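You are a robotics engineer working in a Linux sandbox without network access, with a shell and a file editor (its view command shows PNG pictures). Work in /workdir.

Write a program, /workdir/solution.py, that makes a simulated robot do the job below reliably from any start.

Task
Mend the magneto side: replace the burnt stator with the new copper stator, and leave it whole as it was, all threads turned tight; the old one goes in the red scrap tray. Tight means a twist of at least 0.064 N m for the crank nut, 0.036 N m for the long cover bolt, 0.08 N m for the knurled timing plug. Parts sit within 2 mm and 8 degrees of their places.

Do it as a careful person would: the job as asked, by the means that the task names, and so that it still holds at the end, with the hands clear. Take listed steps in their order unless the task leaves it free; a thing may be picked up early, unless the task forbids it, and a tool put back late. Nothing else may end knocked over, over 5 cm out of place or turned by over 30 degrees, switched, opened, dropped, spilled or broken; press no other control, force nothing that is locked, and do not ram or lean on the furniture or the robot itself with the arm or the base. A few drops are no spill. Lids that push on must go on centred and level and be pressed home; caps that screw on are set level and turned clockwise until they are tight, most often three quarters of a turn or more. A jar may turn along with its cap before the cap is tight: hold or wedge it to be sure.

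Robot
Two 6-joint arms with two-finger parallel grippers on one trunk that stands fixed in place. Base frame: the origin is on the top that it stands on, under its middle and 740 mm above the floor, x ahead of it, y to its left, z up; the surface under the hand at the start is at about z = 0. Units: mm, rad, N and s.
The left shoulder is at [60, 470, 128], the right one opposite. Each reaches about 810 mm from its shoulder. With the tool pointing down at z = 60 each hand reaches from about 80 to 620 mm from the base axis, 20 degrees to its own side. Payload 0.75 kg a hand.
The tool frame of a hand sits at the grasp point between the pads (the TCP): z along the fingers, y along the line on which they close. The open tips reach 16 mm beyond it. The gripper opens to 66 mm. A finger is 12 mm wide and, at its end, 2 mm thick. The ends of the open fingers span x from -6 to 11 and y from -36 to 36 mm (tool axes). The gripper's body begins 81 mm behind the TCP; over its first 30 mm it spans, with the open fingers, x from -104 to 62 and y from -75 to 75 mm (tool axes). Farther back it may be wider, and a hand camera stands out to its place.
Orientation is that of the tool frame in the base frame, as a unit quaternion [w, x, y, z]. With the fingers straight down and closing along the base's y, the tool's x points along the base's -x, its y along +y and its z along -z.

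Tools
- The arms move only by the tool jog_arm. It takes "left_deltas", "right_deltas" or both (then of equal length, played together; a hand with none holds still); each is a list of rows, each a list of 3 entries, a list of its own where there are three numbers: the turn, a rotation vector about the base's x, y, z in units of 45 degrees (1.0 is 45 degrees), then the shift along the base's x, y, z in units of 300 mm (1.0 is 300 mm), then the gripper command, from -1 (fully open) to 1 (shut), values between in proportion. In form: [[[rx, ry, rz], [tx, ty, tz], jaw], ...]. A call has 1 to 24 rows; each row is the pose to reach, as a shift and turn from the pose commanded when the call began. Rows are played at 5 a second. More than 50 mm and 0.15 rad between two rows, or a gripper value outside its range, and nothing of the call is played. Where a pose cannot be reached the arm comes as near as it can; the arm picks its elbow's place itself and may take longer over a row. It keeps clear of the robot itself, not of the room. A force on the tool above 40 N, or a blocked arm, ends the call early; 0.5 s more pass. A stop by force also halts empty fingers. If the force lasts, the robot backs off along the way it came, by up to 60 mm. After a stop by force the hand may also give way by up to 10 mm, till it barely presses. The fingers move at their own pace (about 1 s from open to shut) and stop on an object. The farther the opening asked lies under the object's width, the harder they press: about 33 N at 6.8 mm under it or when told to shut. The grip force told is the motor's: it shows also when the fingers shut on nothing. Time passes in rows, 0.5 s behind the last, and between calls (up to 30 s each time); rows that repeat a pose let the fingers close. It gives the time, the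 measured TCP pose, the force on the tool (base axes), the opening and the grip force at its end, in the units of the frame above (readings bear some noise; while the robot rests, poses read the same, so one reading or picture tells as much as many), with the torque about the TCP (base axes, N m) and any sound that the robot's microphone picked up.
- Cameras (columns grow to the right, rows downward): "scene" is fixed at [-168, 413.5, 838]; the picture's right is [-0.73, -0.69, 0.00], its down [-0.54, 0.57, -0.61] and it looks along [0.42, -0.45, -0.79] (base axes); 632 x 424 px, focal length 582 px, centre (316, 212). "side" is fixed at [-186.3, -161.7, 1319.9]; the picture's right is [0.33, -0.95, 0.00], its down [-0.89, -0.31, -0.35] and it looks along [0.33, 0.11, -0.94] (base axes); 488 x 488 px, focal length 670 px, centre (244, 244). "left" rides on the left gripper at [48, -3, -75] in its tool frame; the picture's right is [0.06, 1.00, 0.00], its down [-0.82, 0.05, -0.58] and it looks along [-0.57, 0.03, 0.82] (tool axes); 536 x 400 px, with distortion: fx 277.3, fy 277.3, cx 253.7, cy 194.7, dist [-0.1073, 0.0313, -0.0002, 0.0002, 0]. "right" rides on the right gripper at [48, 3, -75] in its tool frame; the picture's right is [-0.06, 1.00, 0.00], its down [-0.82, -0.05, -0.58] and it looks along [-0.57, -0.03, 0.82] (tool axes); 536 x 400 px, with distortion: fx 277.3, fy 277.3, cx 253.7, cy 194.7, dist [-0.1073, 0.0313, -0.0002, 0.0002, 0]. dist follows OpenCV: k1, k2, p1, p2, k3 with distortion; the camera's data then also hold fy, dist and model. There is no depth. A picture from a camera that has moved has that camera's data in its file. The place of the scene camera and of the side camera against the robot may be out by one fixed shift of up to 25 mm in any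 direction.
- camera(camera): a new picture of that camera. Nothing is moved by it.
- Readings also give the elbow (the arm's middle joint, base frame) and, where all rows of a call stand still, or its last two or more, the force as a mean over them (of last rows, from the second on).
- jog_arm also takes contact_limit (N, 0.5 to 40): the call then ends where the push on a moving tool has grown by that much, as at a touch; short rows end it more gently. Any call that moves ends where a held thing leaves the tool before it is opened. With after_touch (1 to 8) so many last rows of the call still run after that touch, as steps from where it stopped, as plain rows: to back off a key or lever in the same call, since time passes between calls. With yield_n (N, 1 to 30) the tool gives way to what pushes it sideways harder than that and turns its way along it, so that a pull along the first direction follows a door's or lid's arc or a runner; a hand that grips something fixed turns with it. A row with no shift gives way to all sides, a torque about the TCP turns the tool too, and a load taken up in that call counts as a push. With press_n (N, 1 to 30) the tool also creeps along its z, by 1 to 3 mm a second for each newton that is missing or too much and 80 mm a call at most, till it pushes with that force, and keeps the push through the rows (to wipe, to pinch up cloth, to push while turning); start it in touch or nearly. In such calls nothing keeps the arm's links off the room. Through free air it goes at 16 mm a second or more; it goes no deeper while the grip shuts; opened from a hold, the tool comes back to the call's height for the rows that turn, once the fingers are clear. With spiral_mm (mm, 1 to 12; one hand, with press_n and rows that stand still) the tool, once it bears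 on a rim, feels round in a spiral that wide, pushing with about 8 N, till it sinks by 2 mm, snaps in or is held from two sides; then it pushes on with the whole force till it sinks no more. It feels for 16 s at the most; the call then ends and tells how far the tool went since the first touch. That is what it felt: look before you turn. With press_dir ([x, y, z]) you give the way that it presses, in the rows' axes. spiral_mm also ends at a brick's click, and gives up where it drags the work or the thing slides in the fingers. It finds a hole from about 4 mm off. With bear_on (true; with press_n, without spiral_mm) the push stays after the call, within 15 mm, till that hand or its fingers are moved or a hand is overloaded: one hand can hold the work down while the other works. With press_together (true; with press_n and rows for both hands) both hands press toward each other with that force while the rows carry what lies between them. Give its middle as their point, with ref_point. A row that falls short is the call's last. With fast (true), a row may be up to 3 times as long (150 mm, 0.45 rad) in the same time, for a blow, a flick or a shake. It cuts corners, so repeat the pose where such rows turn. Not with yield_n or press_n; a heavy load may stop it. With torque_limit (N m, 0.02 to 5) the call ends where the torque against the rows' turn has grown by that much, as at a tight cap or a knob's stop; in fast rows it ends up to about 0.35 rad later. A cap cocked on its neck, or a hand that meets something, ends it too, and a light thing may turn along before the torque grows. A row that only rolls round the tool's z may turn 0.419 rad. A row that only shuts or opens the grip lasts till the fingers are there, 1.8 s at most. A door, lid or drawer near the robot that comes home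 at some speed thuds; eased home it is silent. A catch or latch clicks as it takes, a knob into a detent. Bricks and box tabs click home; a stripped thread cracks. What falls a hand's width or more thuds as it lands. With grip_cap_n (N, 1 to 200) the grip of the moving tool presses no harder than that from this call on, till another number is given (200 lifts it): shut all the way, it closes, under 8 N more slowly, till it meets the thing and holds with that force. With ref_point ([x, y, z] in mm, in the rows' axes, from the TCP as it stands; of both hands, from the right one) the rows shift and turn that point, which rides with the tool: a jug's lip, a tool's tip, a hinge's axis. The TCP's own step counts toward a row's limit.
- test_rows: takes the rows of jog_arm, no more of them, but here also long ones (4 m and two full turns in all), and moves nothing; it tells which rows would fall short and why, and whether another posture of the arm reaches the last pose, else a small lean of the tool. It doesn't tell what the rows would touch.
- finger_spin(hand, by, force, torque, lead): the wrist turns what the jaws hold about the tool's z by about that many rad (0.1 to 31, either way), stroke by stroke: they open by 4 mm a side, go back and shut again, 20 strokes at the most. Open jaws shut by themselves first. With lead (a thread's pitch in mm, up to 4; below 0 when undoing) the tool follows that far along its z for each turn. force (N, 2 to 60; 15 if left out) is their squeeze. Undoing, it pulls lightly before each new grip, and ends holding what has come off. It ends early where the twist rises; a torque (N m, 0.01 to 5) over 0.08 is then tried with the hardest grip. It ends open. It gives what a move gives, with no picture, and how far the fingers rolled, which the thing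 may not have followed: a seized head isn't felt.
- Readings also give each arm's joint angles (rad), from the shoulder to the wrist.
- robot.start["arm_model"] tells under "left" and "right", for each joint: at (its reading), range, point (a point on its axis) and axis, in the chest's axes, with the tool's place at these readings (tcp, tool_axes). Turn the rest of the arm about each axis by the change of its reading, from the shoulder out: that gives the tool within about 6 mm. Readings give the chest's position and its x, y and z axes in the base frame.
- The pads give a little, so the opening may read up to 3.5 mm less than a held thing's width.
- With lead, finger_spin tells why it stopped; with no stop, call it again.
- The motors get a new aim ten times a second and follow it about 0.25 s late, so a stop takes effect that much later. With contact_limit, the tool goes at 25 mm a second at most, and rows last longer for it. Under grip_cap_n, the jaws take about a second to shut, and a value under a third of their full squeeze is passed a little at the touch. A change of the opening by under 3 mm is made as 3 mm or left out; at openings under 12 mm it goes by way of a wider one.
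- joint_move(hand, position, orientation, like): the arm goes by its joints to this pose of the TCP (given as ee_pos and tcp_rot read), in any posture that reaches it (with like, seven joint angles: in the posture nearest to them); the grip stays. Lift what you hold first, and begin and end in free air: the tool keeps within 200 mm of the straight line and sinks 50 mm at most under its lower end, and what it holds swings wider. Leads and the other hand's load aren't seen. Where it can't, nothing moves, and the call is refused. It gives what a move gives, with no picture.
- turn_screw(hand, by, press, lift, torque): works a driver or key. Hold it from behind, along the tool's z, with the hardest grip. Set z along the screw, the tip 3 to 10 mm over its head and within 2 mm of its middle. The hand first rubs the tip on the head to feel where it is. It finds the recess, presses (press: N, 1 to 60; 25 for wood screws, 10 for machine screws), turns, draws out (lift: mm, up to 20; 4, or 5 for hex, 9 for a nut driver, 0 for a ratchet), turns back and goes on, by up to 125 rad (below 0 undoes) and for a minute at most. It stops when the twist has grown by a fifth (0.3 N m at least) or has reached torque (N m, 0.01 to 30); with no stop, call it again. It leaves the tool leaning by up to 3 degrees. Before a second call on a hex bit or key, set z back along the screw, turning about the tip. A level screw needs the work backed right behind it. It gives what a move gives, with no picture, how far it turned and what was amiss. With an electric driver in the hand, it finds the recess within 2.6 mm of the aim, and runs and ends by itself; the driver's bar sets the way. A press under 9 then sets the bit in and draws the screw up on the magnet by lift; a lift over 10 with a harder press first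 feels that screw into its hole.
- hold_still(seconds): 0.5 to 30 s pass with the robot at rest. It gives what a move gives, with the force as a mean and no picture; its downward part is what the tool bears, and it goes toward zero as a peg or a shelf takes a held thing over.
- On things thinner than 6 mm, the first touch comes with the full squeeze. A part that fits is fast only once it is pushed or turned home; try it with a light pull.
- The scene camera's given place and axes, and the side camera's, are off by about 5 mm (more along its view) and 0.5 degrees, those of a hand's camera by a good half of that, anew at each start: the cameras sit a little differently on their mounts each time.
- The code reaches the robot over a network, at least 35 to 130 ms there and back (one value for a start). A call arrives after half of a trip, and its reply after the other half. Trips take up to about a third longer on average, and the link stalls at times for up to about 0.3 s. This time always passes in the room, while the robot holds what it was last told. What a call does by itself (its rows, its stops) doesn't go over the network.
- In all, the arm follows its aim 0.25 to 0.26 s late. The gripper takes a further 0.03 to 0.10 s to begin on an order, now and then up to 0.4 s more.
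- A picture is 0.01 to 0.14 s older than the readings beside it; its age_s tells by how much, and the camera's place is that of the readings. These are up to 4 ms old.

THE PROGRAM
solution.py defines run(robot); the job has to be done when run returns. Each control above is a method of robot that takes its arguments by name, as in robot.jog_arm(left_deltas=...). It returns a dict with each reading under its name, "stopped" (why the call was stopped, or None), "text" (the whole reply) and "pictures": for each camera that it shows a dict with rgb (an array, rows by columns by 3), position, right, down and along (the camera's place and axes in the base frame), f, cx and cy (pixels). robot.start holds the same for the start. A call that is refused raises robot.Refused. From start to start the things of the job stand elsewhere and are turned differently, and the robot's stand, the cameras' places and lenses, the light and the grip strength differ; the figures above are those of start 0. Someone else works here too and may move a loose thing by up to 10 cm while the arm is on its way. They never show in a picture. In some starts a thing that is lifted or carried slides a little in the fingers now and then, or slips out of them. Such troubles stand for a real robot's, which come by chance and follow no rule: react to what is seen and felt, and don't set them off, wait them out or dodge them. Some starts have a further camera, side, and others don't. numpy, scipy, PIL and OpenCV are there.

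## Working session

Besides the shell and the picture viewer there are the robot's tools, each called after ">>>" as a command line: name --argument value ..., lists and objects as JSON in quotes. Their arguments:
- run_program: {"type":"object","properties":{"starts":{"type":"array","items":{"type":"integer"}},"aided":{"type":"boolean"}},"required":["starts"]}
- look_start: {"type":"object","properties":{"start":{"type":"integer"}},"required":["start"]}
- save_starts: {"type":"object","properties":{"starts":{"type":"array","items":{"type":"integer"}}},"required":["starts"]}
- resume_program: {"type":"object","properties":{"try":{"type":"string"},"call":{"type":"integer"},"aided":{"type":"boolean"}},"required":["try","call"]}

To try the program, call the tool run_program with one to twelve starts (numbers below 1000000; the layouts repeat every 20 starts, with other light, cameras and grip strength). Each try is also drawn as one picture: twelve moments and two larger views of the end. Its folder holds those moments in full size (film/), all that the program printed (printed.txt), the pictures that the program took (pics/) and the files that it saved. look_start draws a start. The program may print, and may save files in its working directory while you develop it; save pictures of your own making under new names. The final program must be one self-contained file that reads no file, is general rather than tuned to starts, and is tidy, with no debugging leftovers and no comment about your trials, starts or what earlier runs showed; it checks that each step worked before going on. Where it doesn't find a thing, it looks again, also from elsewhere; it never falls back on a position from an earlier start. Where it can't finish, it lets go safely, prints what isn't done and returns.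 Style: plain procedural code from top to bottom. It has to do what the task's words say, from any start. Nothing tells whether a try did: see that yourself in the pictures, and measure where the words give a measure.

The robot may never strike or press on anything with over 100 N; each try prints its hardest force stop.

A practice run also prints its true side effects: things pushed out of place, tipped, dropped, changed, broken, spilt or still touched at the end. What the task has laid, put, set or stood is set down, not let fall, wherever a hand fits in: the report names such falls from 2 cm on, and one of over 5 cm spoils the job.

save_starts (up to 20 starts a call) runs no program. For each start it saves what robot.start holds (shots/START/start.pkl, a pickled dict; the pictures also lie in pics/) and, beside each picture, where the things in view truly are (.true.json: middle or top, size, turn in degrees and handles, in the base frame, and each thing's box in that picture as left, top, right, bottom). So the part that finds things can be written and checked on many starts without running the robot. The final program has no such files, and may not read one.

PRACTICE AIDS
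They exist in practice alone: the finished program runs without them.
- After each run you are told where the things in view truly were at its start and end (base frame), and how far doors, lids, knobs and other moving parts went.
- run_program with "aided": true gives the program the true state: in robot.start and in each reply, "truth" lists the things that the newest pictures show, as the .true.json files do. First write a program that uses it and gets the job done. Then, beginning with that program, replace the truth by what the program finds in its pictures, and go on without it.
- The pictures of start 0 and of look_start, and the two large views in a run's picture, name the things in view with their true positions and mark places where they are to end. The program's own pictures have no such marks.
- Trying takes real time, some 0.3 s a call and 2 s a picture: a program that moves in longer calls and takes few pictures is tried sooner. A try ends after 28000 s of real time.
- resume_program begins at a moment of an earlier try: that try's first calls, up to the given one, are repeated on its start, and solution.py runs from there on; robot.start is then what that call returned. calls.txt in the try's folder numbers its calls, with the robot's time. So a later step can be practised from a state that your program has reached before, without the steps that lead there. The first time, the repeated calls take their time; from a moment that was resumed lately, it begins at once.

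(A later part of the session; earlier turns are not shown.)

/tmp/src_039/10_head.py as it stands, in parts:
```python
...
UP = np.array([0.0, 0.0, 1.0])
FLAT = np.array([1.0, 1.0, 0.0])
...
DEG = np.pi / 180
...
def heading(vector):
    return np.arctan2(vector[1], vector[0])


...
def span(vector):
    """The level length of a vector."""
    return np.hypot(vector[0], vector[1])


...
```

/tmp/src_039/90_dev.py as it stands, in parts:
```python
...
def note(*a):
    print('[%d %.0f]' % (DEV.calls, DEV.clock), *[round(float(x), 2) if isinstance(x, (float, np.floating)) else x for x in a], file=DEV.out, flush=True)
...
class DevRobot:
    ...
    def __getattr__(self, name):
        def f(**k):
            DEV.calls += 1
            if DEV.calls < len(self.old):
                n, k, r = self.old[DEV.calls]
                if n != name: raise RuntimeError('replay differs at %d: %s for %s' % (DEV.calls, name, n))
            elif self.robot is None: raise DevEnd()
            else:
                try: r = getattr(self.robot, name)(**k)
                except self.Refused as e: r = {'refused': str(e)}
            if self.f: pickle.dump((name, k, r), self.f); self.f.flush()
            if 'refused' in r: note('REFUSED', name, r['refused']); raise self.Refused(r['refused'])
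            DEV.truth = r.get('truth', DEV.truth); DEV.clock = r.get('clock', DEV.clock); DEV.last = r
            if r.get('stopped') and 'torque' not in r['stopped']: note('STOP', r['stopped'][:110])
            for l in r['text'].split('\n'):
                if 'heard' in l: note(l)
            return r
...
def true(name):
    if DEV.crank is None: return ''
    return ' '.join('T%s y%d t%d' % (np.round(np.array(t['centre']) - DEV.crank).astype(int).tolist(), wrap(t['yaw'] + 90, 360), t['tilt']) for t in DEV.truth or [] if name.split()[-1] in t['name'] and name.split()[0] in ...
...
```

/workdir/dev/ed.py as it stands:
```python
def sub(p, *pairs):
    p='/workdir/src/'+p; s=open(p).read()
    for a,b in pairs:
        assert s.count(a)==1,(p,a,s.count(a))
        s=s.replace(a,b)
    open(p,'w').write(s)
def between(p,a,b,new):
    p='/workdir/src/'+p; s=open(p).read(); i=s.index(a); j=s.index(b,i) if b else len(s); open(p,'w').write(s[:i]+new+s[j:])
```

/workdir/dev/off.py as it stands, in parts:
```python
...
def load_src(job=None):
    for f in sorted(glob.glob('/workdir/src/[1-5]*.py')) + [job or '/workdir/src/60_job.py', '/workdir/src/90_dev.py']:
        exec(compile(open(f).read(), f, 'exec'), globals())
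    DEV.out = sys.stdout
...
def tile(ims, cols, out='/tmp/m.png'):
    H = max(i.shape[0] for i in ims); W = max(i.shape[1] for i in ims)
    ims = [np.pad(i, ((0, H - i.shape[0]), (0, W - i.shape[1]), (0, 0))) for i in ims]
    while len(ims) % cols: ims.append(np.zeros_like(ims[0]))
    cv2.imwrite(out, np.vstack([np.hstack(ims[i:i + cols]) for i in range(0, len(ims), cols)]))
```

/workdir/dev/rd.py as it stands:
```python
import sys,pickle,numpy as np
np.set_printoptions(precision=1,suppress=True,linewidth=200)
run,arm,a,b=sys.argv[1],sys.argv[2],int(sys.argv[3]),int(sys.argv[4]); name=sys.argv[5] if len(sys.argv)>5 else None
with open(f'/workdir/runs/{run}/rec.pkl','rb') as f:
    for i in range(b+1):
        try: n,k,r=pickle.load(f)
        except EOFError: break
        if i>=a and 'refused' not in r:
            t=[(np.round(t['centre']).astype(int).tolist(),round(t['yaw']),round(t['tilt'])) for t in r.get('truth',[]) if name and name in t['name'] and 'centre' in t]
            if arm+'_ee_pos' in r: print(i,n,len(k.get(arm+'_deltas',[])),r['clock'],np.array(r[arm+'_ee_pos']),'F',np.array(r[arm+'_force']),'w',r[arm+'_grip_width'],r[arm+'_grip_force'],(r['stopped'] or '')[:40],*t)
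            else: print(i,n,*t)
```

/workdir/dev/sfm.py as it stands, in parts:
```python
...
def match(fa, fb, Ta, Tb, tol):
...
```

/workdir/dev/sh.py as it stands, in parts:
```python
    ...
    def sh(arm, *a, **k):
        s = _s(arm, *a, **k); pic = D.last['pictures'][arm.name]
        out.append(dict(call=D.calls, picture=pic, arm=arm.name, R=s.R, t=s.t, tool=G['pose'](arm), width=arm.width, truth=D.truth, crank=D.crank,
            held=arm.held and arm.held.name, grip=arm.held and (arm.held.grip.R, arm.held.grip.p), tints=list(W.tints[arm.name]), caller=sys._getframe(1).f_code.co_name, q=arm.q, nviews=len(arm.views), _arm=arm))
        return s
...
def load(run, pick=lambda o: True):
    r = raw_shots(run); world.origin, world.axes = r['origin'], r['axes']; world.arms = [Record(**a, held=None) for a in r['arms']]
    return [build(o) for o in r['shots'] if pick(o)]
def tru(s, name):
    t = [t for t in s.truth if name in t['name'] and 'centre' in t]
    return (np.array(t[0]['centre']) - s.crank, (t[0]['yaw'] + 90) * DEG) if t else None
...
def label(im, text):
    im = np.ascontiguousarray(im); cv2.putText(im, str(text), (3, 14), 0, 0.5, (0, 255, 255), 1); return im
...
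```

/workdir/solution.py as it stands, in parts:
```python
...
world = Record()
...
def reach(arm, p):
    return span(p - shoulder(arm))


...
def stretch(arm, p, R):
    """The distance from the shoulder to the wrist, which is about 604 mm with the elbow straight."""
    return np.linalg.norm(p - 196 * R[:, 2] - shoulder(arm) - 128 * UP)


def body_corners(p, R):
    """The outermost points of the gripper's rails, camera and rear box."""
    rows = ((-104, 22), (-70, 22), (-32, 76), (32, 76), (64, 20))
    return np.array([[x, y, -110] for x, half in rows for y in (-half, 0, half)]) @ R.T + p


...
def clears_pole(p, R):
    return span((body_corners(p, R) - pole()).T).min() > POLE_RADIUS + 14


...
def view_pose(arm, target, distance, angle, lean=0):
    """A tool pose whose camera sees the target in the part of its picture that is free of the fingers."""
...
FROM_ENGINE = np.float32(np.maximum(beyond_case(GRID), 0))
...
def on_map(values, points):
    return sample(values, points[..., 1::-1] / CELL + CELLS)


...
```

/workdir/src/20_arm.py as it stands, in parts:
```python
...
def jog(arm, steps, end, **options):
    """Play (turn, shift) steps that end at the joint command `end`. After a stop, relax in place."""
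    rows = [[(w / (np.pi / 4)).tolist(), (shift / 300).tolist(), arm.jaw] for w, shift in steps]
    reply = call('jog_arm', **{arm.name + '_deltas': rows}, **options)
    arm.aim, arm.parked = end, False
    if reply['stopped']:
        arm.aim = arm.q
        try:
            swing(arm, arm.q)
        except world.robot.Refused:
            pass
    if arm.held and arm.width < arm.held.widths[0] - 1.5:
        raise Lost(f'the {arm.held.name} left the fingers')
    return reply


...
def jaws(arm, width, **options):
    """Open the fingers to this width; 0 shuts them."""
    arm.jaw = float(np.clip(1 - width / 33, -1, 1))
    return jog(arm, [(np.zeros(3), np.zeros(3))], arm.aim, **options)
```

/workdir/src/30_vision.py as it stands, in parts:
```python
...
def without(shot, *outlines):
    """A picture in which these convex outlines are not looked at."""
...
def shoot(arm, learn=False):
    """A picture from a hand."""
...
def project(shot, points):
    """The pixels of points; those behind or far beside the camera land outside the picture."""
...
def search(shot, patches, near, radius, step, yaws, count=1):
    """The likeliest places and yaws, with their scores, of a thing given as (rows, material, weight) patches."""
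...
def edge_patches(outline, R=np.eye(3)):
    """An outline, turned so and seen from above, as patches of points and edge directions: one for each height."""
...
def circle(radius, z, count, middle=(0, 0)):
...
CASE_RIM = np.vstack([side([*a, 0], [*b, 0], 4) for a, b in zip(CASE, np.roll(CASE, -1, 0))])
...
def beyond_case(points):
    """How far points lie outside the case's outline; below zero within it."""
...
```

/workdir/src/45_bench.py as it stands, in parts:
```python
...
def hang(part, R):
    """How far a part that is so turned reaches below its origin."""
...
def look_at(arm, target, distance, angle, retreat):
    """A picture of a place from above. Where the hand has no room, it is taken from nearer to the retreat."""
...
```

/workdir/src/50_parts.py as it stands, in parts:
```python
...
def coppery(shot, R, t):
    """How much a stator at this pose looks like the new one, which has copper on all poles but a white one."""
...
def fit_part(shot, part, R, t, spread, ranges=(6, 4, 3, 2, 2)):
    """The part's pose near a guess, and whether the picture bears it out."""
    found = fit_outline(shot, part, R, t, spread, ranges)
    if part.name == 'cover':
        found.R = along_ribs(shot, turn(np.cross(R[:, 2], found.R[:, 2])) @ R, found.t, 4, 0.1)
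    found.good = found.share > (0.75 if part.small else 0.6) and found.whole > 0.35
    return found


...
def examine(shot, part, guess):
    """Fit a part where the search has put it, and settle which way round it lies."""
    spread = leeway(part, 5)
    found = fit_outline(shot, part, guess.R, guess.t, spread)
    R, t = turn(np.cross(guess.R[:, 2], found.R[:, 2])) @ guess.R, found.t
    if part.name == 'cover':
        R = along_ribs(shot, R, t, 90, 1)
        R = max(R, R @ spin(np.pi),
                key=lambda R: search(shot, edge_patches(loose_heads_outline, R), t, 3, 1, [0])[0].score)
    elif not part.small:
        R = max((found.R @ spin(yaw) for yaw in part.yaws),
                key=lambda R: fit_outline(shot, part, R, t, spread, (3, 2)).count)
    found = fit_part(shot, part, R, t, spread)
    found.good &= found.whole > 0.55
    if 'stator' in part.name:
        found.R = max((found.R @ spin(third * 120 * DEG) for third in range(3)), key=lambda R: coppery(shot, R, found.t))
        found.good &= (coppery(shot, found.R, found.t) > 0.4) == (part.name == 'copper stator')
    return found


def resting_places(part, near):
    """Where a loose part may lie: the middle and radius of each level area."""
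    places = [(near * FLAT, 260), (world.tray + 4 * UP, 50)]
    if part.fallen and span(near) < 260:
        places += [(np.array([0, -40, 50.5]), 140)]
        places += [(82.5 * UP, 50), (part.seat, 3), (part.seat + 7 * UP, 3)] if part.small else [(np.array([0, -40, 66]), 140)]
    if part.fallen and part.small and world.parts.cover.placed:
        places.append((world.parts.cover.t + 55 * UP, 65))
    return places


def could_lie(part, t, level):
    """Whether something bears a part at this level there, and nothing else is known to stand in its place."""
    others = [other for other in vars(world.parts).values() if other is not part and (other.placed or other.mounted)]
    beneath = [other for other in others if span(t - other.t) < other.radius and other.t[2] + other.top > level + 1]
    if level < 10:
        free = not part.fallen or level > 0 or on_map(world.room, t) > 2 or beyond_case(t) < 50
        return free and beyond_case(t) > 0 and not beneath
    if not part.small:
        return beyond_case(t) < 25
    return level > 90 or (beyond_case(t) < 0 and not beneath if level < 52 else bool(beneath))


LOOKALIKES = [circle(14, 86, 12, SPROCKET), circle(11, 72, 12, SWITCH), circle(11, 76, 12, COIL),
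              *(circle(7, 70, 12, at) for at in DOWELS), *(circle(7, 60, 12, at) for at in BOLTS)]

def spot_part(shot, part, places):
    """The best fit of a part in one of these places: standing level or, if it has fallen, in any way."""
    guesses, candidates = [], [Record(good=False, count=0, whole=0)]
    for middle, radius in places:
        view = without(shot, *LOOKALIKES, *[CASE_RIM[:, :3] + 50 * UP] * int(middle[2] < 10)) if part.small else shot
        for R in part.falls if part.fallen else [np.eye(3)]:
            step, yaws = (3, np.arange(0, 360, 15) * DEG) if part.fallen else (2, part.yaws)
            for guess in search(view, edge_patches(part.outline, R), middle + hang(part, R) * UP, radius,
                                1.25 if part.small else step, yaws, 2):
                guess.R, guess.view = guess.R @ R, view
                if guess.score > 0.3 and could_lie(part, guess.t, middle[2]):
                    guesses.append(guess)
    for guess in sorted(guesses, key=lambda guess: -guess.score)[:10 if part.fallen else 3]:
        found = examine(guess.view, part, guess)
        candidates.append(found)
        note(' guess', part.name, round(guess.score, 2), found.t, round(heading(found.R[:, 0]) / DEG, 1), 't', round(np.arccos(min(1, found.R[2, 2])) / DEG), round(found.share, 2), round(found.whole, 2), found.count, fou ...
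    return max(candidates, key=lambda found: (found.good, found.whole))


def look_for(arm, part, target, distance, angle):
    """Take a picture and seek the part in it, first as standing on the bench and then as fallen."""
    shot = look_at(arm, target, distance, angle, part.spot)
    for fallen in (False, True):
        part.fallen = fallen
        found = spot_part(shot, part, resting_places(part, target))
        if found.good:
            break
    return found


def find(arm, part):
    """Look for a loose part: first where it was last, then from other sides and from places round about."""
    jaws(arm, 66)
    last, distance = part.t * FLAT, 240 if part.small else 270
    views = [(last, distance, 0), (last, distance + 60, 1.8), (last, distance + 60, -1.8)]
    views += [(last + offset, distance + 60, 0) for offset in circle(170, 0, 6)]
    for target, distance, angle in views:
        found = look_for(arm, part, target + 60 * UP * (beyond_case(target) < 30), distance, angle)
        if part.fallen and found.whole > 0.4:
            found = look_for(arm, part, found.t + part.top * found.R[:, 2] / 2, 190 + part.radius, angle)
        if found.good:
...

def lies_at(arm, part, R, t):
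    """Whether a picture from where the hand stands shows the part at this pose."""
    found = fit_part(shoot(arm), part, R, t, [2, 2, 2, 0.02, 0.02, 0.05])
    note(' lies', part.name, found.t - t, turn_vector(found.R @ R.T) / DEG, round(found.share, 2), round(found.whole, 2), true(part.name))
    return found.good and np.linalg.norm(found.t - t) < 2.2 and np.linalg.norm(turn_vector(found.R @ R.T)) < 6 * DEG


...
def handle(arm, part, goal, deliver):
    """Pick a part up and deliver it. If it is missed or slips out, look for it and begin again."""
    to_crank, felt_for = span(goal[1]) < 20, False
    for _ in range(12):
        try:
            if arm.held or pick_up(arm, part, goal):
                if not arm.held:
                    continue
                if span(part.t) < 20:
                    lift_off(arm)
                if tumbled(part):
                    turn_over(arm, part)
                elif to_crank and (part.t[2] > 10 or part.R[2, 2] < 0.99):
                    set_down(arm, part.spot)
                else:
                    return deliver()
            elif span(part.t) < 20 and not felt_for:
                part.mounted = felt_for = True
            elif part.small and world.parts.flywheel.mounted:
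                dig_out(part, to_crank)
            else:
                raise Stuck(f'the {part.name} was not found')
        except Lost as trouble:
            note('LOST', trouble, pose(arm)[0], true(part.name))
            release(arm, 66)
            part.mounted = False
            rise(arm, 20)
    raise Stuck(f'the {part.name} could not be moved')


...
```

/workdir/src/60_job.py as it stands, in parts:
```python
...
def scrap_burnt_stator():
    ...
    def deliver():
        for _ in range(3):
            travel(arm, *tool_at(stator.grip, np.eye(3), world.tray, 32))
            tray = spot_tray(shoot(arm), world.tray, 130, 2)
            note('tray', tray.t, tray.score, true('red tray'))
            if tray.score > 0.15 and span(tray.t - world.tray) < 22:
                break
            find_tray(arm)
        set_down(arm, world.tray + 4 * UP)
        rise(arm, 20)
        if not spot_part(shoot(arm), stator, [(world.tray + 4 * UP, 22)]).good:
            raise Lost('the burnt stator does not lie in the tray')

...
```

```bash
cd /workdir && cat > /tmp/w/short.py <<'E'
import sys,pickle,re,collections,glob
c=collections.Counter()
for run in sys.argv[1:]:
    with open(run+'/rec.pkl','rb') as f:
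        i=-1
        while True:
            i+=1
            try: n,k,r=pickle.load(f)
            except EOFError: break
            if 'text' not in r or n=='start': continue
            for l in r['text'].split('\n'):
                if re.match(r'(left|right)_|clock|chest',l): continue
                key=re.sub(r'[-\d.]+','#',l)[:150]
                c[key]+=1
                if 'short' in l or 'reach' in l: print(run[-12:],i,n,l[:230])
for k,v in c.most_common(20): print(v,k)
E
python /tmp/w/short.py runs/041_start202 runs/041_start205 | head -60
```

```text
041_start202 614 jog_arm left hand out of reach, approached as far as the arm can: row 4 (row 4: the arm would meet the robot's body; short by 18.0 mm and 0.0 rad)
041_start202 1082 jog_arm left hand out of reach, approached as far as the arm can: row 2 (row 2: the arm would meet the robot's body; short by 6.0 mm and 0.0 rad)
041_start205 352 jog_arm left hand out of reach, approached as far as the arm can: row 11 (row 11: the arm would meet the robot's body; short by 5.0 mm and 0.035 rad)
041_start205 353 jog_arm left hand out of reach, approached as far as the arm can: row 2 (row 2: the arm would meet the robot's body; short by 29.0 mm and 0.052 rad)
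041_start205 393 jog_arm left hand out of reach, approached as far as the arm can: row 3 (row 3: the arm would meet the robot's body; short by 6.0 mm and 0.017 rad)
041_start205 521 jog_arm left hand out of reach, approached as far as the arm can: row 4 (row 4: the arm would meet the robot's body; short by 19.0 mm and 0.017 rad)
041_start205 524 jog_arm left hand out of reach, approached as far as the arm can: row 5 (row 5: the arm would meet the robot's body; short by 18.0 mm and 0.035 rad)
041_start205 593 jog_arm left hand out of reach, approached as far as the arm can: row 1 (row 1: joint 6 at its end (1 is at the shoulder); short by 9.0 mm and 0.035 rad)
041_start205 595 jog_arm left hand out of reach, approached as far as the arm can: row 14 (row 14: joint 6 at its end (1 is at the shoulder); short by 6.0 mm and 0.175 rad)
041_start205 598 jog_arm left hand out of reach, approached as far as the arm can: row 13 (row 13: joint 6 at its end (1 is at the shoulder); short by 5.0 mm and 0.14 rad)
041_start205 600 jog_arm left hand out of reach, approached as far as the arm can: row 13 (row 13: joint 6 at its end (1 is at the shoulder); short by 1.0 mm and 0.052 rad)
041_start205 603 jog_arm left hand out of reach, approached as far as the arm can: row 13 (row 13: joint 6 at its end (1 is at the shoulder); short by 3.0 mm and 0.087 rad)
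041_start205 605 jog_arm left hand out of reach, approached as far as the arm can: row 3 (row 3: joint 6 at its end (1 is at the shoulder); short by 4.0 mm and 0.157 rad)
041_start205 608 jog_arm left hand out of reach, approached as far as the arm can: row 6 (row 6: joint 6 at its end (1 is at the shoulder); short by 5.0 mm and 0.07 rad)
041_start205 610 jog_arm left hand out of reach, approached as far as the arm can: row 1 (row 1: joint 6 at its end (1 is at the shoulder); short by 8.0 mm and 0.105 rad)
041_start205 1098 jog_arm left hand out of reach, approached as far as the arm can: row 1 (row 1: joint 6 at its end (1 is at the shoulder); short by 3.0 mm and 0.07 rad)
041_start205 1099 jog_arm left hand out of reach, approached as far as the arm can: row 1 (row 1: joint 6 at its end (1 is at the shoulder); short by 3.0 mm and 0.122 rad)
041_start205 1102 jog_arm left hand out of reach, approached as far as the arm can: row 1 (row 1: joint 6 at its end (1 is at the shoulder); short by 4.0 mm and 0.122 rad)
041_start205 1115 jog_arm left hand out of reach, approached as far as the arm can: row 1 (row 1: joint 6 at its end (1 is at the shoulder); short by 12.0 mm and 0.105 rad)
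041_start205 1118 jog_arm left hand out of reach, approached as far as the arm can: row 1 (row 1: joint 6 at its end (1 is at the shoulder); short by 4.0 mm and 0.0 rad)
041_start205 1119 jog_arm left hand out of reach, approached as far as the arm can: row 1 (row 1: joint 6 at its end (1 is at the shoulder); short by 26.0 mm and 0.07 rad)
041_start205 1128 jog_arm left hand out of reach, approached as far as the arm can: row 1 (row 1: joint 6 at its end (1 is at the shoulder); short by 18.0 mm and 0.122 rad)
041_start205 1130 jog_arm left hand out of reach, approached as far as the arm can: row 1 (row 1: joint 6 at its end (1 is at the shoulder); short by 32.0 mm and 0.14 rad)
041_start205 1132 jog_arm left hand out of reach, approached as far as the arm can: row 10 (row 10: joint 6 at its end (1 is at the shoulder); short by 6.0 mm and 0.122 rad)
041_start205 1135 jog_arm left hand out of reach, approached as far as the arm can: row 8 (row 8: joint 6 at its end (1 is at the shoulder); short by 5.0 mm and 0.105 rad)
041_start205 1138 jog_arm left hand out of reach, approached as far as the arm can: row 12 (row 12: joint 6 at its end (1 is at the shoulder); short by 5.0 mm and 0.14 rad)
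041_start205 1141 jog_arm left hand out of reach, approached as far as the arm can: row 2 (row 2: joint 6 at its end (1 is at the shoulder); short by 7.0 mm and 0.122 rad)
041_start205 1144 jog_arm left hand out of reach, approached as far as the arm can: row 1 (row 1: joint 5 at its end (1 is at the shoulder); short by 4.0 mm and 0.035 rad)
041_start205 1146 jog_arm left hand out of reach, approached as far as the arm can: row 1 (row 1: joint 5 at its end (1 is at the shoulder); short by 7.0 mm and 0.122 rad)
041_start205 1150 jog_arm left hand out of reach, approached as far as the arm can: row 3 (row 3: joint 6 at its end (1 is at the shoulder); short by 2.0 mm and 0.105 rad)
041_start205 1152 jog_arm left hand out of reach, approached as far as the arm can: row 1 (row 1: joint 6 at its end (1 is at the shoulder); short by 5.0 mm and 0.122 rad)
041_start205 1155 jog_arm left hand out of reach, approached as far as the arm can: row 2 (row 2: joint 6 at its end (1 is at the shoulder); short by 8.0 mm and 0.14 rad)
041_start205 1156 jog_arm left hand out of reach, approached as far as the arm can: row 1 (row 1: joint 5, 6 at its end (1 is at the shoulder); short by 7.0 mm and 0.087 rad)
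041_start205 1159 jog_arm left hand out of reach, approached as far as the arm can: row 7 (row 7: joint 5, 6 at its end (1 is at the shoulder); short by 4.0 mm and 0.14 rad)
041_start205 1162 jog_arm left hand out of reach, approached as far as the arm can: row 13 (row 13: joint 6 at its end (1 is at the shoulder); short by 10.0 mm and 0.052 rad)
041_start205 1164 jog_arm left hand out of reach, approached as far as the arm can: row 1 (row 1: joint 6 at its end (1 is at the shoulder); short by 6.0 mm and 0.14 rad)
041_start205 1166 jog_arm left hand out of reach, approached as far as the arm can: row 1 (row 1: joint 6 at its end (1 is at the shoulder); short by 8.0 mm and 0.14 rad)
041_start205 1168 jog_arm left hand out of reach, approached as far as the arm can: row 9 (row 9: joint 6 at its end (1 is at the shoulder); short by 22.0 mm and 0.14 rad)
2066 left joints allow a turn about the tool's z of: [#, #]
493 hardest press of base, trunk or arm so far: # N
493 stops so far: #
383 right joints allow a turn about the tool's z of: [#, #]
286 taken
29 left hand out of reach, approached as far as the arm can: row # (row #: joint # at its end (# is at the shoulder); short by # mm and # rad)
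7 left hand out of reach, approached as far as the arm can: row # (row #: the arm would meet the robot's body; short by # mm and # rad)
2 left hand out of reach, approached as far as the arm can: row # (row #: joint #, # at its end (# is at the shoulder); short by # mm and # rad)
1 the left upper arm leant on something, up to # N
1 stopped in row # (left hand): the arm was blocked (upper arm on something outside); the commanded pose is now the measured one
1 heard: thud
1 heard: pop
```

```bash
cd /workdir && python /tmp/w/short.py runs/039_* | head -12 | cut -c1-200; python - <<'E'
exec(open('/workdir/dev/ed.py').read())
sub('20_arm.py',("""    arm.aim, arm.parked = end, False
    if reply['stopped']:
""","""    arm.aim, arm.parked = end, False
    if 'out of reach' in reply['text']:
        reply = {**reply, 'stopped': 'out of reach'}
    if reply['stopped']:
"""))
sub('90_dev.py',("if 'heard' in l: note(l)","if 'heard' in l or 'out of reach' in l or 'leant' in l: note(l[:150])"))
E
sed -n '/^\[634 /,/^\[650 /p' runs/041_start200/log.txt | cut -c1-150 | head -50;  sed -n '/^\[601 /,/^\[670 /p' runs/041_start203/log.txt | cut -c1-150 | grep -v False | head -20; cat dev/off.py
```

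```text
5378 left joints allow a turn about the tool's z of: [#, #]
3772 right joints allow a turn about the tool's z of: [#, #]
830 taken
29 stopped in row # (left hand): the torque grew by the amount asked; the commanded pose is now the measured one
16 stopped in row # (right hand): the torque grew by the amount asked; the commanded pose is now the measured one
11 heard: pop
11 heard: snap
2 stopped in row # (right hand): the held thing left the tool; the commanded pose is now the measured one
2 stopped in row # (left hand): the held thing left the tool; the commanded pose is now the measured one
[634 978] DROP washer [-89.77 139.59 132.84] T[-142, 198, 2] y-124 t180
[635 979] LOST the washer left the fingers [-89.86 139.63 132.83] T[-142, 198, 2] y-124 t180
[643 987]  guess washer 0.43 [ 65.15 154.49   0.34] -0.0 t 0 0.34 0.3 17 False
[643 987]  guess washer 0.43 [ 70.83 223.99   4.9 ] 0.0 t 0 0.25 0.25 14 False
[643 987]  guess washer 0.41 [ 73.8  224.28   0.93] 0.0 t 0 0.27 0.27 15 False
[643 987]  guess washer 0.48 [ 54.57 156.18   9.98] -10.3 t 29 0.51 0.48 27 False
[643 987]  guess washer 0.46 [ 61.19 154.68   4.95] -120.3 t 13 0.46 0.39 22 False
[643 987]  guess washer 0.46 [-1.18  1.22 83.1 ] 0.0 t 5 0.68 0.68 38 False
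[643 987]  guess washer 0.46 [ 72.36 224.66   4.98] 60.5 t 20 0.48 0.48 27 False
[643 987]  guess washer 0.45 [ -40.88 -136.81   51.62] 134.3 t 8 0.57 0.52 29 False
[643 987]  guess washer 0.44 [ 57.2  171.51  10.91] 155.2 t 21 0.57 0.57 32 False
[643 987]  guess washer 0.44 [-4.4   4.85 89.12] 52.3 t 36 0.59 0.59 33 False
[643 987]  guess washer 0.43 [ -42.1  -141.44   56.69] -160.8 t 34 0.68 0.41 23 False
[643 987]  guess washer 0.42 [-142.77  198.27    0.9 ] 14.9 t 4 0.96 0.43 24 False
[643 987]  guess washer 0.42 [  42.67 -173.2    57.81] 138.9 t 19 0.65 0.39 22 False
[646 992]  guess washer 0.31 [245.27  18.02   0.29] 0.0 t 0 0.11 0.11 6 False
[646 992]  guess washer 0.59 [  58.52 -260.05    5.64] -73.2 t 7 0.93 0.93 52 True
[646 992]  guess washer 0.53 [-2.69  4.33 97.96] 133.1 t 21 0.48 0.48 27 False
[646 992]  guess washer 0.52 [-1.74  4.06 95.55] -74.9 t 3 0.5 0.5 28 False
[646 992]  guess washer 0.48 [-1.48  2.51 89.7 ] 122.5 t 22 0.48 0.48 27 False
[646 992]  guess washer 0.45 [ -0.84   2.28 106.41] -93.2 t 20 0.5 0.5 28 False
[646 992]  guess washer 0.45 [-0.52  1.7  85.17] -105.7 t 10 0.46 0.46 26 False
[646 992]  guess washer 0.43 [ -2.56   5.64 101.75] -150.0 t 8 0.52 0.52 29 False
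[646 992]  guess washer 0.41 [34.08 -2.93 88.34] -11.8 t 22 0.51 0.45 25 False
[646 992]  guess washer 0.38 [  2.37 -10.37  83.95] 75.2 t 6 0.43 0.43 24 False
[646 992] found washer [  58.52 -260.05    5.64] -73.2 t 7 
[646 992]  grip [ 0.05  0.11 -0.99] -73 100
[646 992] FAILED washer the left arm cannot reach a place that it needs 
[651 999] sight left 13 225 0.98 [ 0.15 -0.1   0.01] [ 0.   -0.07  0.02]
[655 1004] shut flywheel 28.6 [  1.36  -2.11 100.32] T[0, 0, 75] y0 t0
[658 1008] lifted flywheel [  1.43  -2.25 162.51] T[0, 0, 137] y0 t0
[666 1019] down flywheel -1.0 T[-184, 79, 19] y0 t0
[673 1029]  guess flywheel 0.75 [-185.18   78.7    -1.2 ] 0.3 t 0 0.91 0.91 157 True
[673 1029]  guess flywheel 0.3 [-256.51  -80.27   -1.41] -54.4 t 0 0.25 0.23 37 False
[673 1029] found flywheel [-185.18   78.7    -1.2 ] 0.3 t 0 T[-184, 79, 19] y0 t0
[673 1029]  grip [ 0. -0. -1.] 30 0.0
[676 1034]  again [0.66 0.15 0.63] 0.8 t 0 0.94 0.94
[679 1036]  again [0.2  0.1  0.44] 0.8 t 0 0.97 0.82
[681 1039] shut flywheel 28.6 [-182.81   76.76   45.23] T[-184, 79, 19] y0 t0
[682 1039]  hold flywheel [-0.29  0.05  0.22] [ 0.   -0.02 -0.29] 0.87 0.55 T[-184, 79, 19] y0 t0
[687 1047] DROP flywheel [-89.85  37.21 169.54] T[-23, 27, 94] y0 t21
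[688 1048] LOST the flywheel left the fingers [-89.8   36.93 170.19] T[-23, 27, 94] y0 t21
[694 1054]  guess flywheel 0.48 [-18.78  21.01  75.35] 3.7 t 21 0.96 0.8 139 True
[694 1054]  guess flywheel 0.43 [-18.73  20.98  75.33] 3.8 t 21 0.95 0.79 138 True
[694 1054]  guess flywheel 0.43 [-30.56  16.36  64.08] -79.9 t 22 0.46 0.44 72 False
[694 1054]  guess flywheel 0.43 [-18.75  21.01  75.35] 3.8 t 21 0.95 0.79 138 True
[694 1054]  guess flywheel 0.43 [-18.77  21.01  75.35] 3.8 t 21 0.96 0.8 139 True
[694 1054]  guess flywheel 0.42 [-18.66  21.14  75.41] 3.9 t 21 0.95 0.79 138 True
[694 1054]  guess flywheel 0.42 [-27.6   21.19  78.46] -1.4 t 20 0.58 0.49 83 False
[694 1054]  guess flywheel 0.41 [-18.72  20.99  75.33] 3.8 t 21 0.95 0.79 138 True
[601 945] DROP washer [  81.26 -150.05  134.13] T[34, -86, 54] y-9 t10
[602 946] LOST the washer left the fingers [  81.21 -150.18  134.26] T[34, -86, 54] y-9 t10
[609 953]  guess washer 0.82 [ 33.41 -83.1   49.92] 30.3 t 9 0.88 0.88 49 True
[614 962]  guess washer 0.59 [  59.89 -265.91    1.25] 44.7 t 11 0.84 0.84 47 True
[614 962]  guess washer 0.58 [  59.51 -263.44    6.21] 1.1 t 12 0.8 0.8 45 True
[621 977]  guess washer 0.71 [ 31.58 -83.7   50.24] -30.6 t 13 0.89 0.89 50 True
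[621 977]  guess washer 0.7 [ 33.41 -85.7   55.42] -179.3 t 15 0.86 0.86 48 True
[621 977]  guess washer 0.66 [ 0.48  5.89 87.74] -45.7 t 23 0.79 0.79 44 True
[621 977]  guess washer 0.61 [-1.84  9.3  83.48] -59.3 t 18 0.79 0.79 44 True
[639 1012]  guess washer 0.48 [ 23.33 216.57  10.23] -134.1 t 31 0.91 0.91 51 True
[645 1023]  guess washer 0.6 [ 34.17 -85.19  51.71] -149.8 t 5 0.82 0.82 46 True
[645 1023]  guess washer 0.49 [ 43.34 167.67   8.85] 179.5 t 45 0.91 0.91 51 True
[652 1036]  guess washer 0.34 [ 42.84 205.33  12.04] 140.7 t 42 1.0 1.0 56 True
[665 1059] sight right 11 189 0.97 [0.34 0.01 0.15] [ 0.04 -0.15  0.1 ]
[670 1065] shut flywheel 27.9 [  2.3    2.36 100.45] T[0, 0, 75] y-9 t0
import os; os.environ['OMP_NUM_THREADS']='1'; os.environ['OPENBLAS_NUM_THREADS']='1'
import glob, sys, pickle, json, time
def load_src(job=None):
    for f in sorted(glob.glob('/workdir/src/[1-5]*.py')) + [job or '/workdir/src/60_job.py', '/workdir/src/90_dev.py']:
        exec(compile(open(f).read(), f, 'exec'), globals())
    DEV.out = sys.stdout
def replay(name, upto=10**6):
    try: real_run(DevRobot(None, (name, upto)))
    except DevEnd: pass
def draw(shot, outline, R, t, k=2, im=None):
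    if im is None:
        im = np.clip(shot.channels @ np.linalg.inv(CHANNELS.T) * 255, 0, 255).astype(np.uint8)[:, :, ::-1]
        im = (im * (0.7 + 0.3 * shot.clear[..., None])).astype(np.uint8); im = cv2.resize(im, None, fx=k, fy=k, interpolation=cv2.INTER_CUBIC)
    P, N, T, C = outline((shot.t - t) @ R); e, a, seen, found = find_edges(shot, P @ R.T + t, N @ R.T, T @ R.T, C, 2); uv = project(shot, P @ R.T + t)
    good = found & (np.linalg.norm(e - uv, axis=1) < 1)
    for p, s, g in zip(uv, seen, good):
        if s: cv2.circle(im, tuple(np.round((p + .5) * k - .5).astype(int).tolist()), 1, (255, 0, 255) if g else (0, 0, 255), -1 if g else 1)
    return im
def tile(ims, cols, out='/tmp/m.png'):
    H = max(i.shape[0] for i in ims); W = max(i.shape[1] for i in ims)
    ims = [np.pad(i, ((0, H - i.shape[0]), (0, W - i.shape[1]), (0, 0))) for i in ims]
    while len(ims) % cols: ims.append(np.zeros_like(ims[0]))
    cv2.imwrite(out, np.vstack([np.hstack(ims[i:i + cols]) for i in range(0, len(ims), cols)]))
```

```bash
cd /workdir && cat > /tmp/w/v1.py <<'E'
exec(open('/workdir/dev/sh.py').read())
ims=[]
for run,calls in (('041_start200',(643,646)),('041_start203',(609,614,621,645))):
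    for s in load(run,lambda o:o['call'] in calls):
        im=np.ascontiguousarray(s.rgb[:,:,::-1]); t=tru(s,'washer')
        if t: cv2.circle(im,tuple(project(s,t[0]).astype(int).tolist()),28,(0,0,255),1)
        ims.append(label(im,f'{run[-3:]} {s.call}'))
tile(ims,3)
E
python /tmp/w/v1.py 2>&1 | tail -3
```

```text
(no output)
```

View /tmp/m.png

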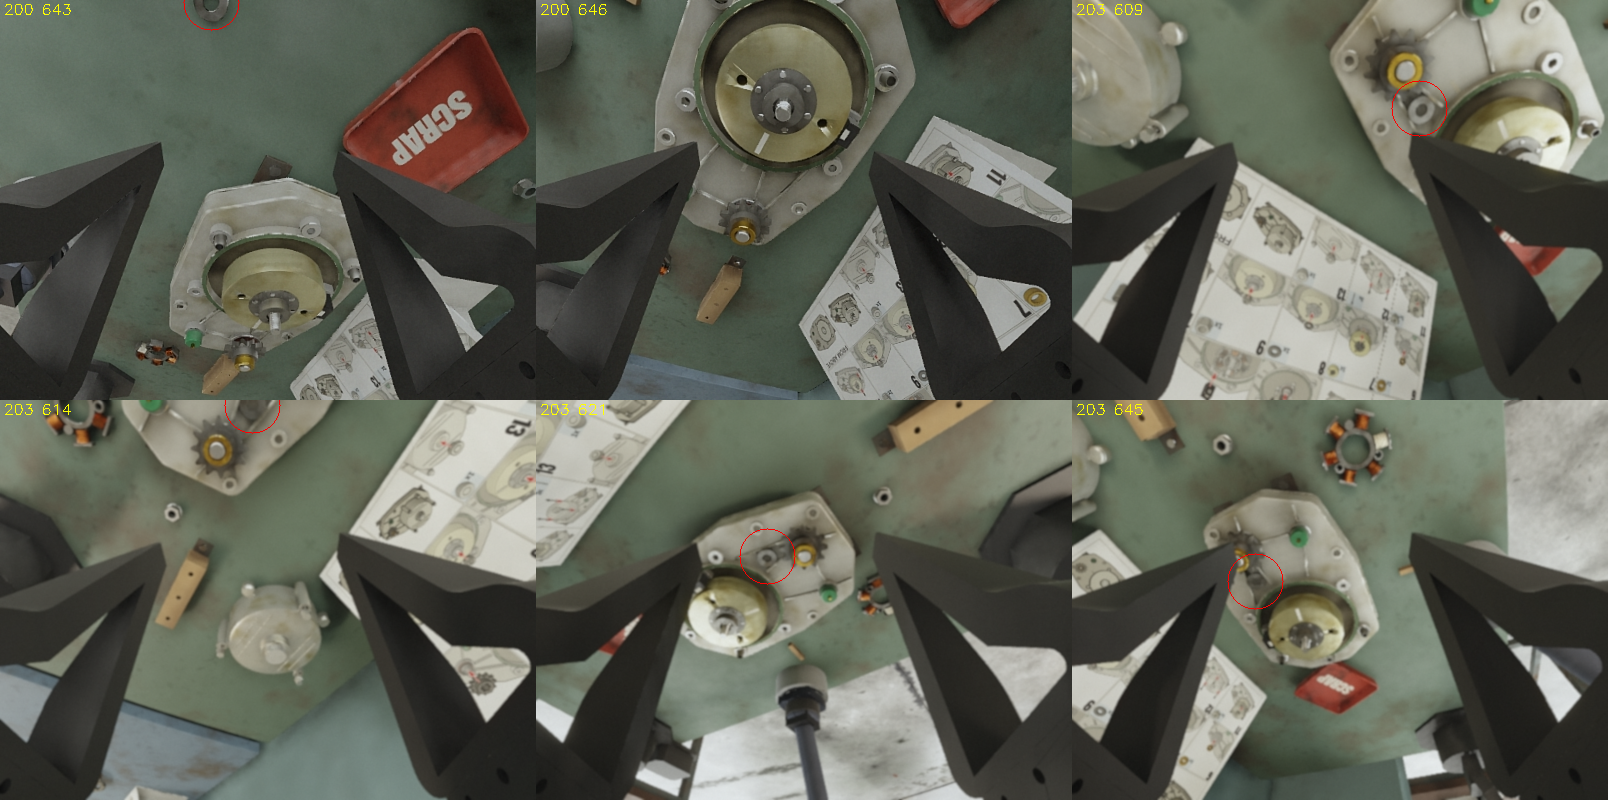

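```bash
cd /workdir && cat > /tmp/w/v2.py <<'E'
import os; os.environ['OMP_NUM_THREADS']='1'
import numpy as np, cv2
run='041_start203'
G = {}; exec(compile(open(f'/workdir/runs/{run}/solution.py').read(), run, 'exec'), G)
G['DEV'].out=open('/dev/null','w')
try: G['real_run'](G['DevRobot'](None,(run,609)))
except G['DevEnd']: pass
globals().update(G)
arm=world.arm; target=np.array([33,-83,51.])
for more in (0,.6,-.6,1.2,-1.2,1.8,-1.8,2.4,-2.4):
    p,R=view_pose(arm,target,203,more)
    print(more,p,on_map(world.headroom,body_corners(p,R)).min(),clears_pole(p,R),reach(arm,p),stretch(arm,p,R),body_corners(p,R)[:,2].min())
im=np.dstack([np.clip(world.headroom*2,0,255),np.clip(world.room*4,0,255),255*(FROM_ENGINE<=0)]).astype(np.uint8)[::-1,::-1]
cv2.imwrite('/tmp/m.png',cv2.resize(im,None,fx=2,fy=2))
E
python /tmp/w/v2.py 2>&1 | tail -12
```

```text
0 [ 33.27 -89.03 171.93] 100.15625 True 398.9993394675452 465.5801854080048 281.9258972037299
0.6 [ 29.82 -88.13 171.93] 79.357315 True 397.9414238117782 464.673878041751 281.9258972037299
-0.6 [ 36.63 -87.83 171.93] 99.462456 True 401.8128317659152 467.9935767943385 281.92589720372985
1.2 [ 27.48 -85.44 171.93] 81.25 True 399.0222815438819 465.5998467756403 281.9258972037299
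-1.2 [ 38.72 -84.93 171.93] 94.23668 True 405.375810996437 471.0562432343231 281.9258972037299
1.8 [ 27.06 -81.89 171.93] 103.42781 True 401.8504357483838 468.02586345220357 281.9258972037299
-1.8 [ 38.81 -81.36 171.93] 109.21875 True 408.44068569210947 473.6963477562977 281.9258972037299
2.4 [ 28.72 -78.74 171.93] 105.625 True 405.4147563956126 471.08975880646005 281.9258972037299
-2.4 [ 36.87 -78.37 171.93] 111.09375 True 409.95728654453245 475.0046451772558 281.9258972037299
```

View /tmp/m.png

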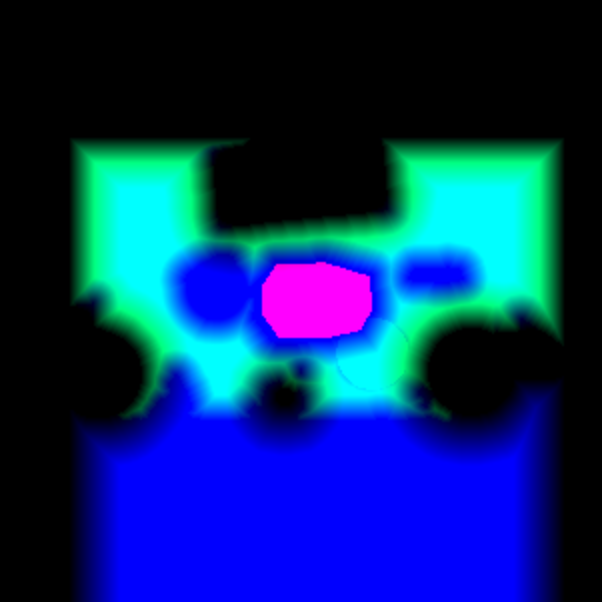

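```bash
cd /workdir && sed -n '/^\[602 /,/^\[621 /p' runs/041_start203/log.txt | cut -c1-120 | head -32; python dev/rd.py 041_start203 right 602 621 | cut -c1-100
```

```text
[602 946] LOST the washer left the fingers [  81.21 -150.18  134.26] T[34, -86, 54] y-9 t10
[609 953]  guess washer 0.83 [ 32.66 -84.24  54.39] 48.9 t 23 0.59 0.59 33 False
[609 953]  guess washer 0.82 [ 33.41 -83.1   49.92] 30.3 t 9 0.88 0.88 49 True
[609 953]  guess washer 0.52 [-77.92 -87.43  50.88] -121.3 t 21 0.57 0.3 17 False
[609 953]  guess washer 0.52 [-71.67 -87.18  56.03] 169.3 t 29 0.45 0.36 20 False
[609 953]  guess washer 0.48 [-33.4  -13.76  89.05] 134.9 t 16 0.43 0.43 24 False
[609 953]  guess washer 0.46 [-35.41 -11.02  83.65] 30.0 t 9 0.36 0.36 20 False
[609 953]  guess washer 0.39 [-32.5   -1.91  88.42] 162.8 t 32 0.54 0.54 30 False
[609 953]  guess washer 0.32 [ 206.29 -315.91   62.6 ] 40.2 t 25 0.7 0.57 32 False
[611 956]  guess washer 0.46 [ 51.17 179.91   4.3 ] -0.0 t 0 0.34 0.34 19 False
[611 956]  guess washer 0.43 [ 290.75 -166.66    0.  ] 0.0 t 0 0.0 0.0 0 False
[611 956]  guess washer 0.34 [-153.89    7.68    0.64] 0.0 t 0 0.16 0.16 9 False
[611 956]  guess washer 0.74 [ 34.25 -84.99  50.39] 135.9 t 13 0.7 0.7 39 False
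[611 956]  guess washer 0.73 [ 33.39 -85.61  54.6 ] 35.9 t 35 0.59 0.59 33 False
[611 956]  guess washer 0.52 [ 50.94 184.84   4.49] -151.1 t 17 0.74 0.71 40 False
[611 956]  guess washer 0.51 [ 71.71 -99.7   50.1 ] 118.6 t 37 0.48 0.48 27 False
[611 956]  guess washer 0.51 [ 69.61 -99.74  55.5 ] 154.1 t 39 0.38 0.38 21 False
[611 956]  guess washer 0.5 [ 46.95 178.12  10.08] 30.5 t 33 0.64 0.57 32 False
[611 956]  guess washer 0.46 [ 38.17 -15.56  87.52] 108.1 t 26 0.45 0.39 22 False
[611 956]  guess washer 0.44 [-149.81   -2.49    5.7 ] 178.3 t 42 0.54 0.54 30 False
[611 956]  guess washer 0.4 [ 34.48 -17.33  83.49] 60.3 t 6 0.44 0.43 24 False
[611 956]  guess washer 0.39 [-152.76    4.02    0.8 ] 90.6 t 13 0.39 0.39 22 False
[614 962]  guess washer 0.59 [  59.89 -265.91    1.25] 44.7 t 11 0.84 0.84 47 True
[614 962]  guess washer 0.58 [  59.51 -263.44    6.21] 1.1 t 12 0.8 0.8 45 True
[614 962]  guess washer 0.58 [  49.94 -157.28   56.44] -134.9 t 27 0.55 0.55 31 False
[614 962]  guess washer 0.56 [  49.55 -158.29   51.62] -75.1 t 4 0.59 0.59 33 False
[614 962]  guess washer 0.49 [ 72.16 -94.95  51.15] 60.1 t 6 0.32 0.32 18 False
[614 962]  guess washer 0.46 [  70.85 -100.44   55.7 ] 129.9 t 51 0.48 0.48 27 False
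[614 962]  guess washer 0.34 [ 227.99 -344.09   61.85] 178.9 t 16 0.48 0.48 27 False
[614 962]  guess washer 0.31 [ 252.37 -355.92   62.43] 103.3 t 43 0.57 0.57 32 False
[617 967]  guess washer 0.62 [  61.06 -267.58    0.39] 0.0 t 0 0.29 0.29 16 False
[617 967]  guess washer 0.64 [  61.24 -265.8     0.01] -59.3 t 9 0.61 0.61 34 False
602 joint_move 0 945.5 [ 321.3 -186.9  133.6] F [-0.5 -0.8 -2.3] w 0.0 22.5 
603 joint_move 0 946.3 [ 321.3 -186.9  133.7] F [ 0.1 -2.3 -2.9] w 0.0 22.3 
604 jog_arm 1 947.8 [ 321.3 -186.9  133.7] F [-0.4 -1.5 -0.8] w 66.0 0.1 
605 jog_arm 4 949.2 [ 321.5 -186.8  153.5] F [ 0.1  0.  -4.1] w 66.0 0.0 
606 jog_arm 1 950.0 [ 321.6 -186.8  153.6] F [ 0.5  0.3 -5.1] w 66.0 0.0 
607 jog_arm 4 951.3 [ 322.  -186.   178.8] F [-0.2 -0.2 -4.4] w 66.0 0.0 
608 jog_arm 5 952.9 [ 312.5 -202.2  215.4] F [ 5.   5.7 -0.7] w 66.0 0.2 
609 camera
610 jog_arm 5 955.6 [ 273.3 -126.6  172. ] F [-4.4 -5.9 -1.4] w 66.0 0.0 
611 camera
612 jog_arm 3 957.9 [ 273.5 -125.7  179.5] F [ 3.8  5.7 -0.5] w 66.0 0.1 
613 jog_arm 19 962.3 [ 299.4 -166.5  272.9] F [0.9 2.1 0.5] w 66.0 0.1 
614 camera
615 jog_arm 7 965.3 [ 294.6 -298.   180.6] F [5.5 5.1 3.2] w 66.0 0.1 
616 jog_arm 4 966.7 [ 296.  -299.5  125.3] F [2.9 2.3 4. ] w 66.0 0.1 
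617 camera
618 jog_arm 5 969.0 [ 295.7 -298.9  180.5] F [-2.  -1.  -6.4] w 66.0 0.1 
619 jog_arm 20 973.6 [ 328.  -237.6  239.6] F [-7.9 -5.7 -5. ] w 66.0 0.1 
620 jog_arm 14 977.0 [ 347.6 -202.4  273.8] F [-8.5 -7.3 -7.5] w 66.0 0.0 
621 camera
```

```bash
cd /workdir && python - <<'E'
exec(open('/workdir/dev/ed.py').read())
between('50_parts.py','def spot_part(','def lies_at(','''def spot_part(shot, part, places):
    """Fits of a part in these places, the best first: standing level or, if it has fallen, in any way."""
    guesses, fits = [], []
    for middle, radius in places:
        view = without(shot, *LOOKALIKES, *[CASE_RIM[:, :3] + 50 * UP] * int(middle[2] < 10)) if part.small else shot
        for R in part.falls if part.fallen else [np.eye(3)]:
            step, yaws = (3, np.arange(0, 360, 15) * DEG) if part.fallen else (2, part.yaws)
            for guess in search(view, edge_patches(part.outline, R), middle + hang(part, R) * UP, radius,
                                1.25 if part.small else step, yaws, 2):
                guess.R, guess.view = guess.R @ R, view
                if guess.score > 0.3 and could_lie(part, guess.t, middle[2]):
                    guesses.append(guess)
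    guesses = sorted(guesses, key=lambda guess: -guess.score)[:12 if part.fallen else 3]
    for found in sorted((examine(guess.view, part, guess) for guess in guesses), key=lambda found: -found.merit):
        if found.merit > 1.2 and all(span(found.t - other.t) > 15 for other in fits):
            fits.append(found)
            note(' guess', part.name, found.t, round(heading(found.R[:, 0]) / DEG, 1), 't', round(np.arccos(min(1, found.R[2, 2])) / DEG), round(found.share, 2), round(found.whole, 2), found.count, found.good)
    return fits


def look_for(arm, part, target, distance, angle):
    """Take a picture and seek the part in it, first as standing on the bench and then as fallen."""
    shot = look_at(arm, target, distance, angle, part.spot)
    part.fallen = False
    fits = spot_part(shot, part, resting_places(part, target))
    if any(found.good for found in fits):
        return fits[:1]
    part.fallen = True
    return spot_part(shot, part, resting_places(part, target))[:3]


def find(arm, part):
    """Look for a loose part where it was last, then round about. A fallen one must show in a close look too."""
    jaws(arm, 66)
    last, distance = part.t * FLAT, 240 if part.small else 270
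    views = [(last, distance, 0), (last, distance + 60, 1.8), (last, distance + 60, -1.8)]
    views += [(last + offset, distance + 60, 0) for offset in circle(170, 0, 6)]
    for target, distance, angle in views:
        for lead in look_for(arm, part, target + 60 * UP * (beyond_case(target) < 30), distance, angle):
            middle = lead.t + lead.R[:, 2] * part.top / 2
            for found in look_for(arm, part, middle, 190 + part.radius, angle) if lead.fallen else [lead]:
                if found.good and span(found.t - lead.t) < part.radius:
                    part.R, part.t, part.fallen = found.R, found.t, found.fallen
                    note('found', part.name, part.t, round(heading(part.R[:, 0]) / DEG, 1), 't', round(np.arccos(min(1, found.R[2, 2])) / DEG), true(part.name))
                    return True
    part.fallen = False
    return False


''')
sub('50_parts.py',
("found.good = found.share > (0.75 if part.small else 0.6) and found.whole > 0.35","found.good = found.share > (0.75 if part.small and not part.fallen else 0.6) and found.whole > 0.35"),
("""        found.good &= (coppery(shot, found.R, found.t) > 0.4) == (part.name == 'copper stator')
    return found
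""","""        found.good &= (coppery(shot, found.R, found.t) > 0.4) == (part.name == 'copper stator')
    found.fallen, found.merit = part.fallen, found.good + found.share + found.whole
    return found
"""),
("""    return level > 90 or (beyond_case(t) < 0 and not beneath if level < 52 else bool(beneath))
""","""    if level < 52:
        return beyond_case(t) < 0 and not beneath
    return level > 90 or (bool(beneath) and span(t) > 20)
"""),
("""        places += [(82.5 * UP, 50), (part.seat, 3), (part.seat + 7 * UP, 3)] if part.small else [(np.array([0, -40, 66]), 140)]
""","""        places += [(82.5 * UP, 50), (part.seat + 7 * UP, 3)] if part.small else [(np.array([0, -40, 66]), 140)]
"""),
("""            elif span(part.t) < 20 and not felt_for:
""","""            elif span(part.t) < (70 if part.small else 20) and not felt_for:
"""))
sub('60_job.py',("if not spot_part(shoot(arm), stator, [(world.tray + 4 * UP, 22)]).good:","if not any(found.good for found in spot_part(shoot(arm), stator, [(world.tray + 4 * UP, 22)])):"))
E
grep -n "felt_for" src/50_parts.py; sed -n '/^\[771 /,/^\[1171 /p' runs/041_start205/log.txt | grep -v "guess\|sight" | cut -c1-130 | head -30
```

```text
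400:    to_crank, felt_for = span(goal[1]) < 20, False
414:            elif span(part.t) < (70 if part.small else 20) and not felt_for:
415:                part.mounted = felt_for = True
[771 1313] FAILED crank nut the crank nut could not be moved T[-253, 50, 6] y-41 t180
[832 1408] shut washer 0.0 [ 35.76   5.86 136.15] T[0, 0, 96] y0 t0
[887 1491] shut washer 0.0 [ 35.94   5.88 134.16] T[0, 0, 96] y0 t0
[947 1584] shut washer 0.0 [ 38.62   4.88 136.52] T[0, 0, 96] y0 t0
[1002 1666] shut washer 0.0 [ 37.36   5.49 133.17] T[0, 0, 96] y0 t0
[1062 1760] shut washer 0.0 [ 37.26   4.4  134.54] T[0, 0, 96] y0 t0
[1069 1772] found washer [ 0.31  0.73 98.82] 164.4 t 25 T[0, 0, 96] y0 t0
[1069 1772]  grip [-0.09 -0.24 -0.97] -16 0.3
[1071 1777]  again [-0.22  0.03  0.59] 164.6 t 27 0.7 0.7
[1077 1788] found washer [-0.17  0.81 99.92] 149.0 t 13 T[0, 0, 96] y0 t0
[1077 1788]  grip [-0.21 -0.07 -0.98] -61 0.2
[1080 1795]  again [1.13 0.43 1.02] 148.9 t 14 0.66 0.66
[1086 1806] found washer [ 1.9  -2.08 85.03] 45.0 t 2 T[0, 0, 96] y0 t0
[1086 1806]  grip [-0.01 -0.04 -1.  ] 30 8.9
[1089 1814]  again [-0.71  0.79  3.36] 45.1 t 5 0.68 0.68
[1096 1827] found washer [ 0.87  0.07 93.84] -43.5 t 13 T[0, 0, 96] y0 t0
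[1096 1827]  grip [-0.06  0.06 -1.  ] 166 2.9
[1100 1834]  again [-1.21  0.85  0.14] -43.9 t 15 0.77 0.77
[1137 1887] found washer [  1.13   0.21 108.91] -15.2 t 21 T[0, 0, 96] y0 t0
[1137 1887]  grip [ 0.27  0.3  -0.92] 75 0.2
[1140 1893]  again [ 2.52 -2.12  0.4 ] -14.6 t 22 0.73 0.73
[1148 1904] found washer [ -0.99  -0.58 101.82] -135.1 t 4 T[0, 0, 96] y0 t0
[1148 1904]  grip [ 0.09  0.12 -0.99] 120 0.2
[1151 1910]  again [ 1.99 -1.79 -1.44] -135.1 t 3 0.66 0.66
[1165 1930] found washer [-19.02 218.51   8.91] 175.5 t 46 T[0, 0, 96] y0 t0
[1165 1930]  grip [-0.22 -0.58 -0.79] 67 8.9
[1170 1942]  again [-1.76  1.    0.23] 175.9 t 47 0.32 0.32
[1171 1942] REFUSED jog_arm row 1 steps farther than a row can; nothing moved
```

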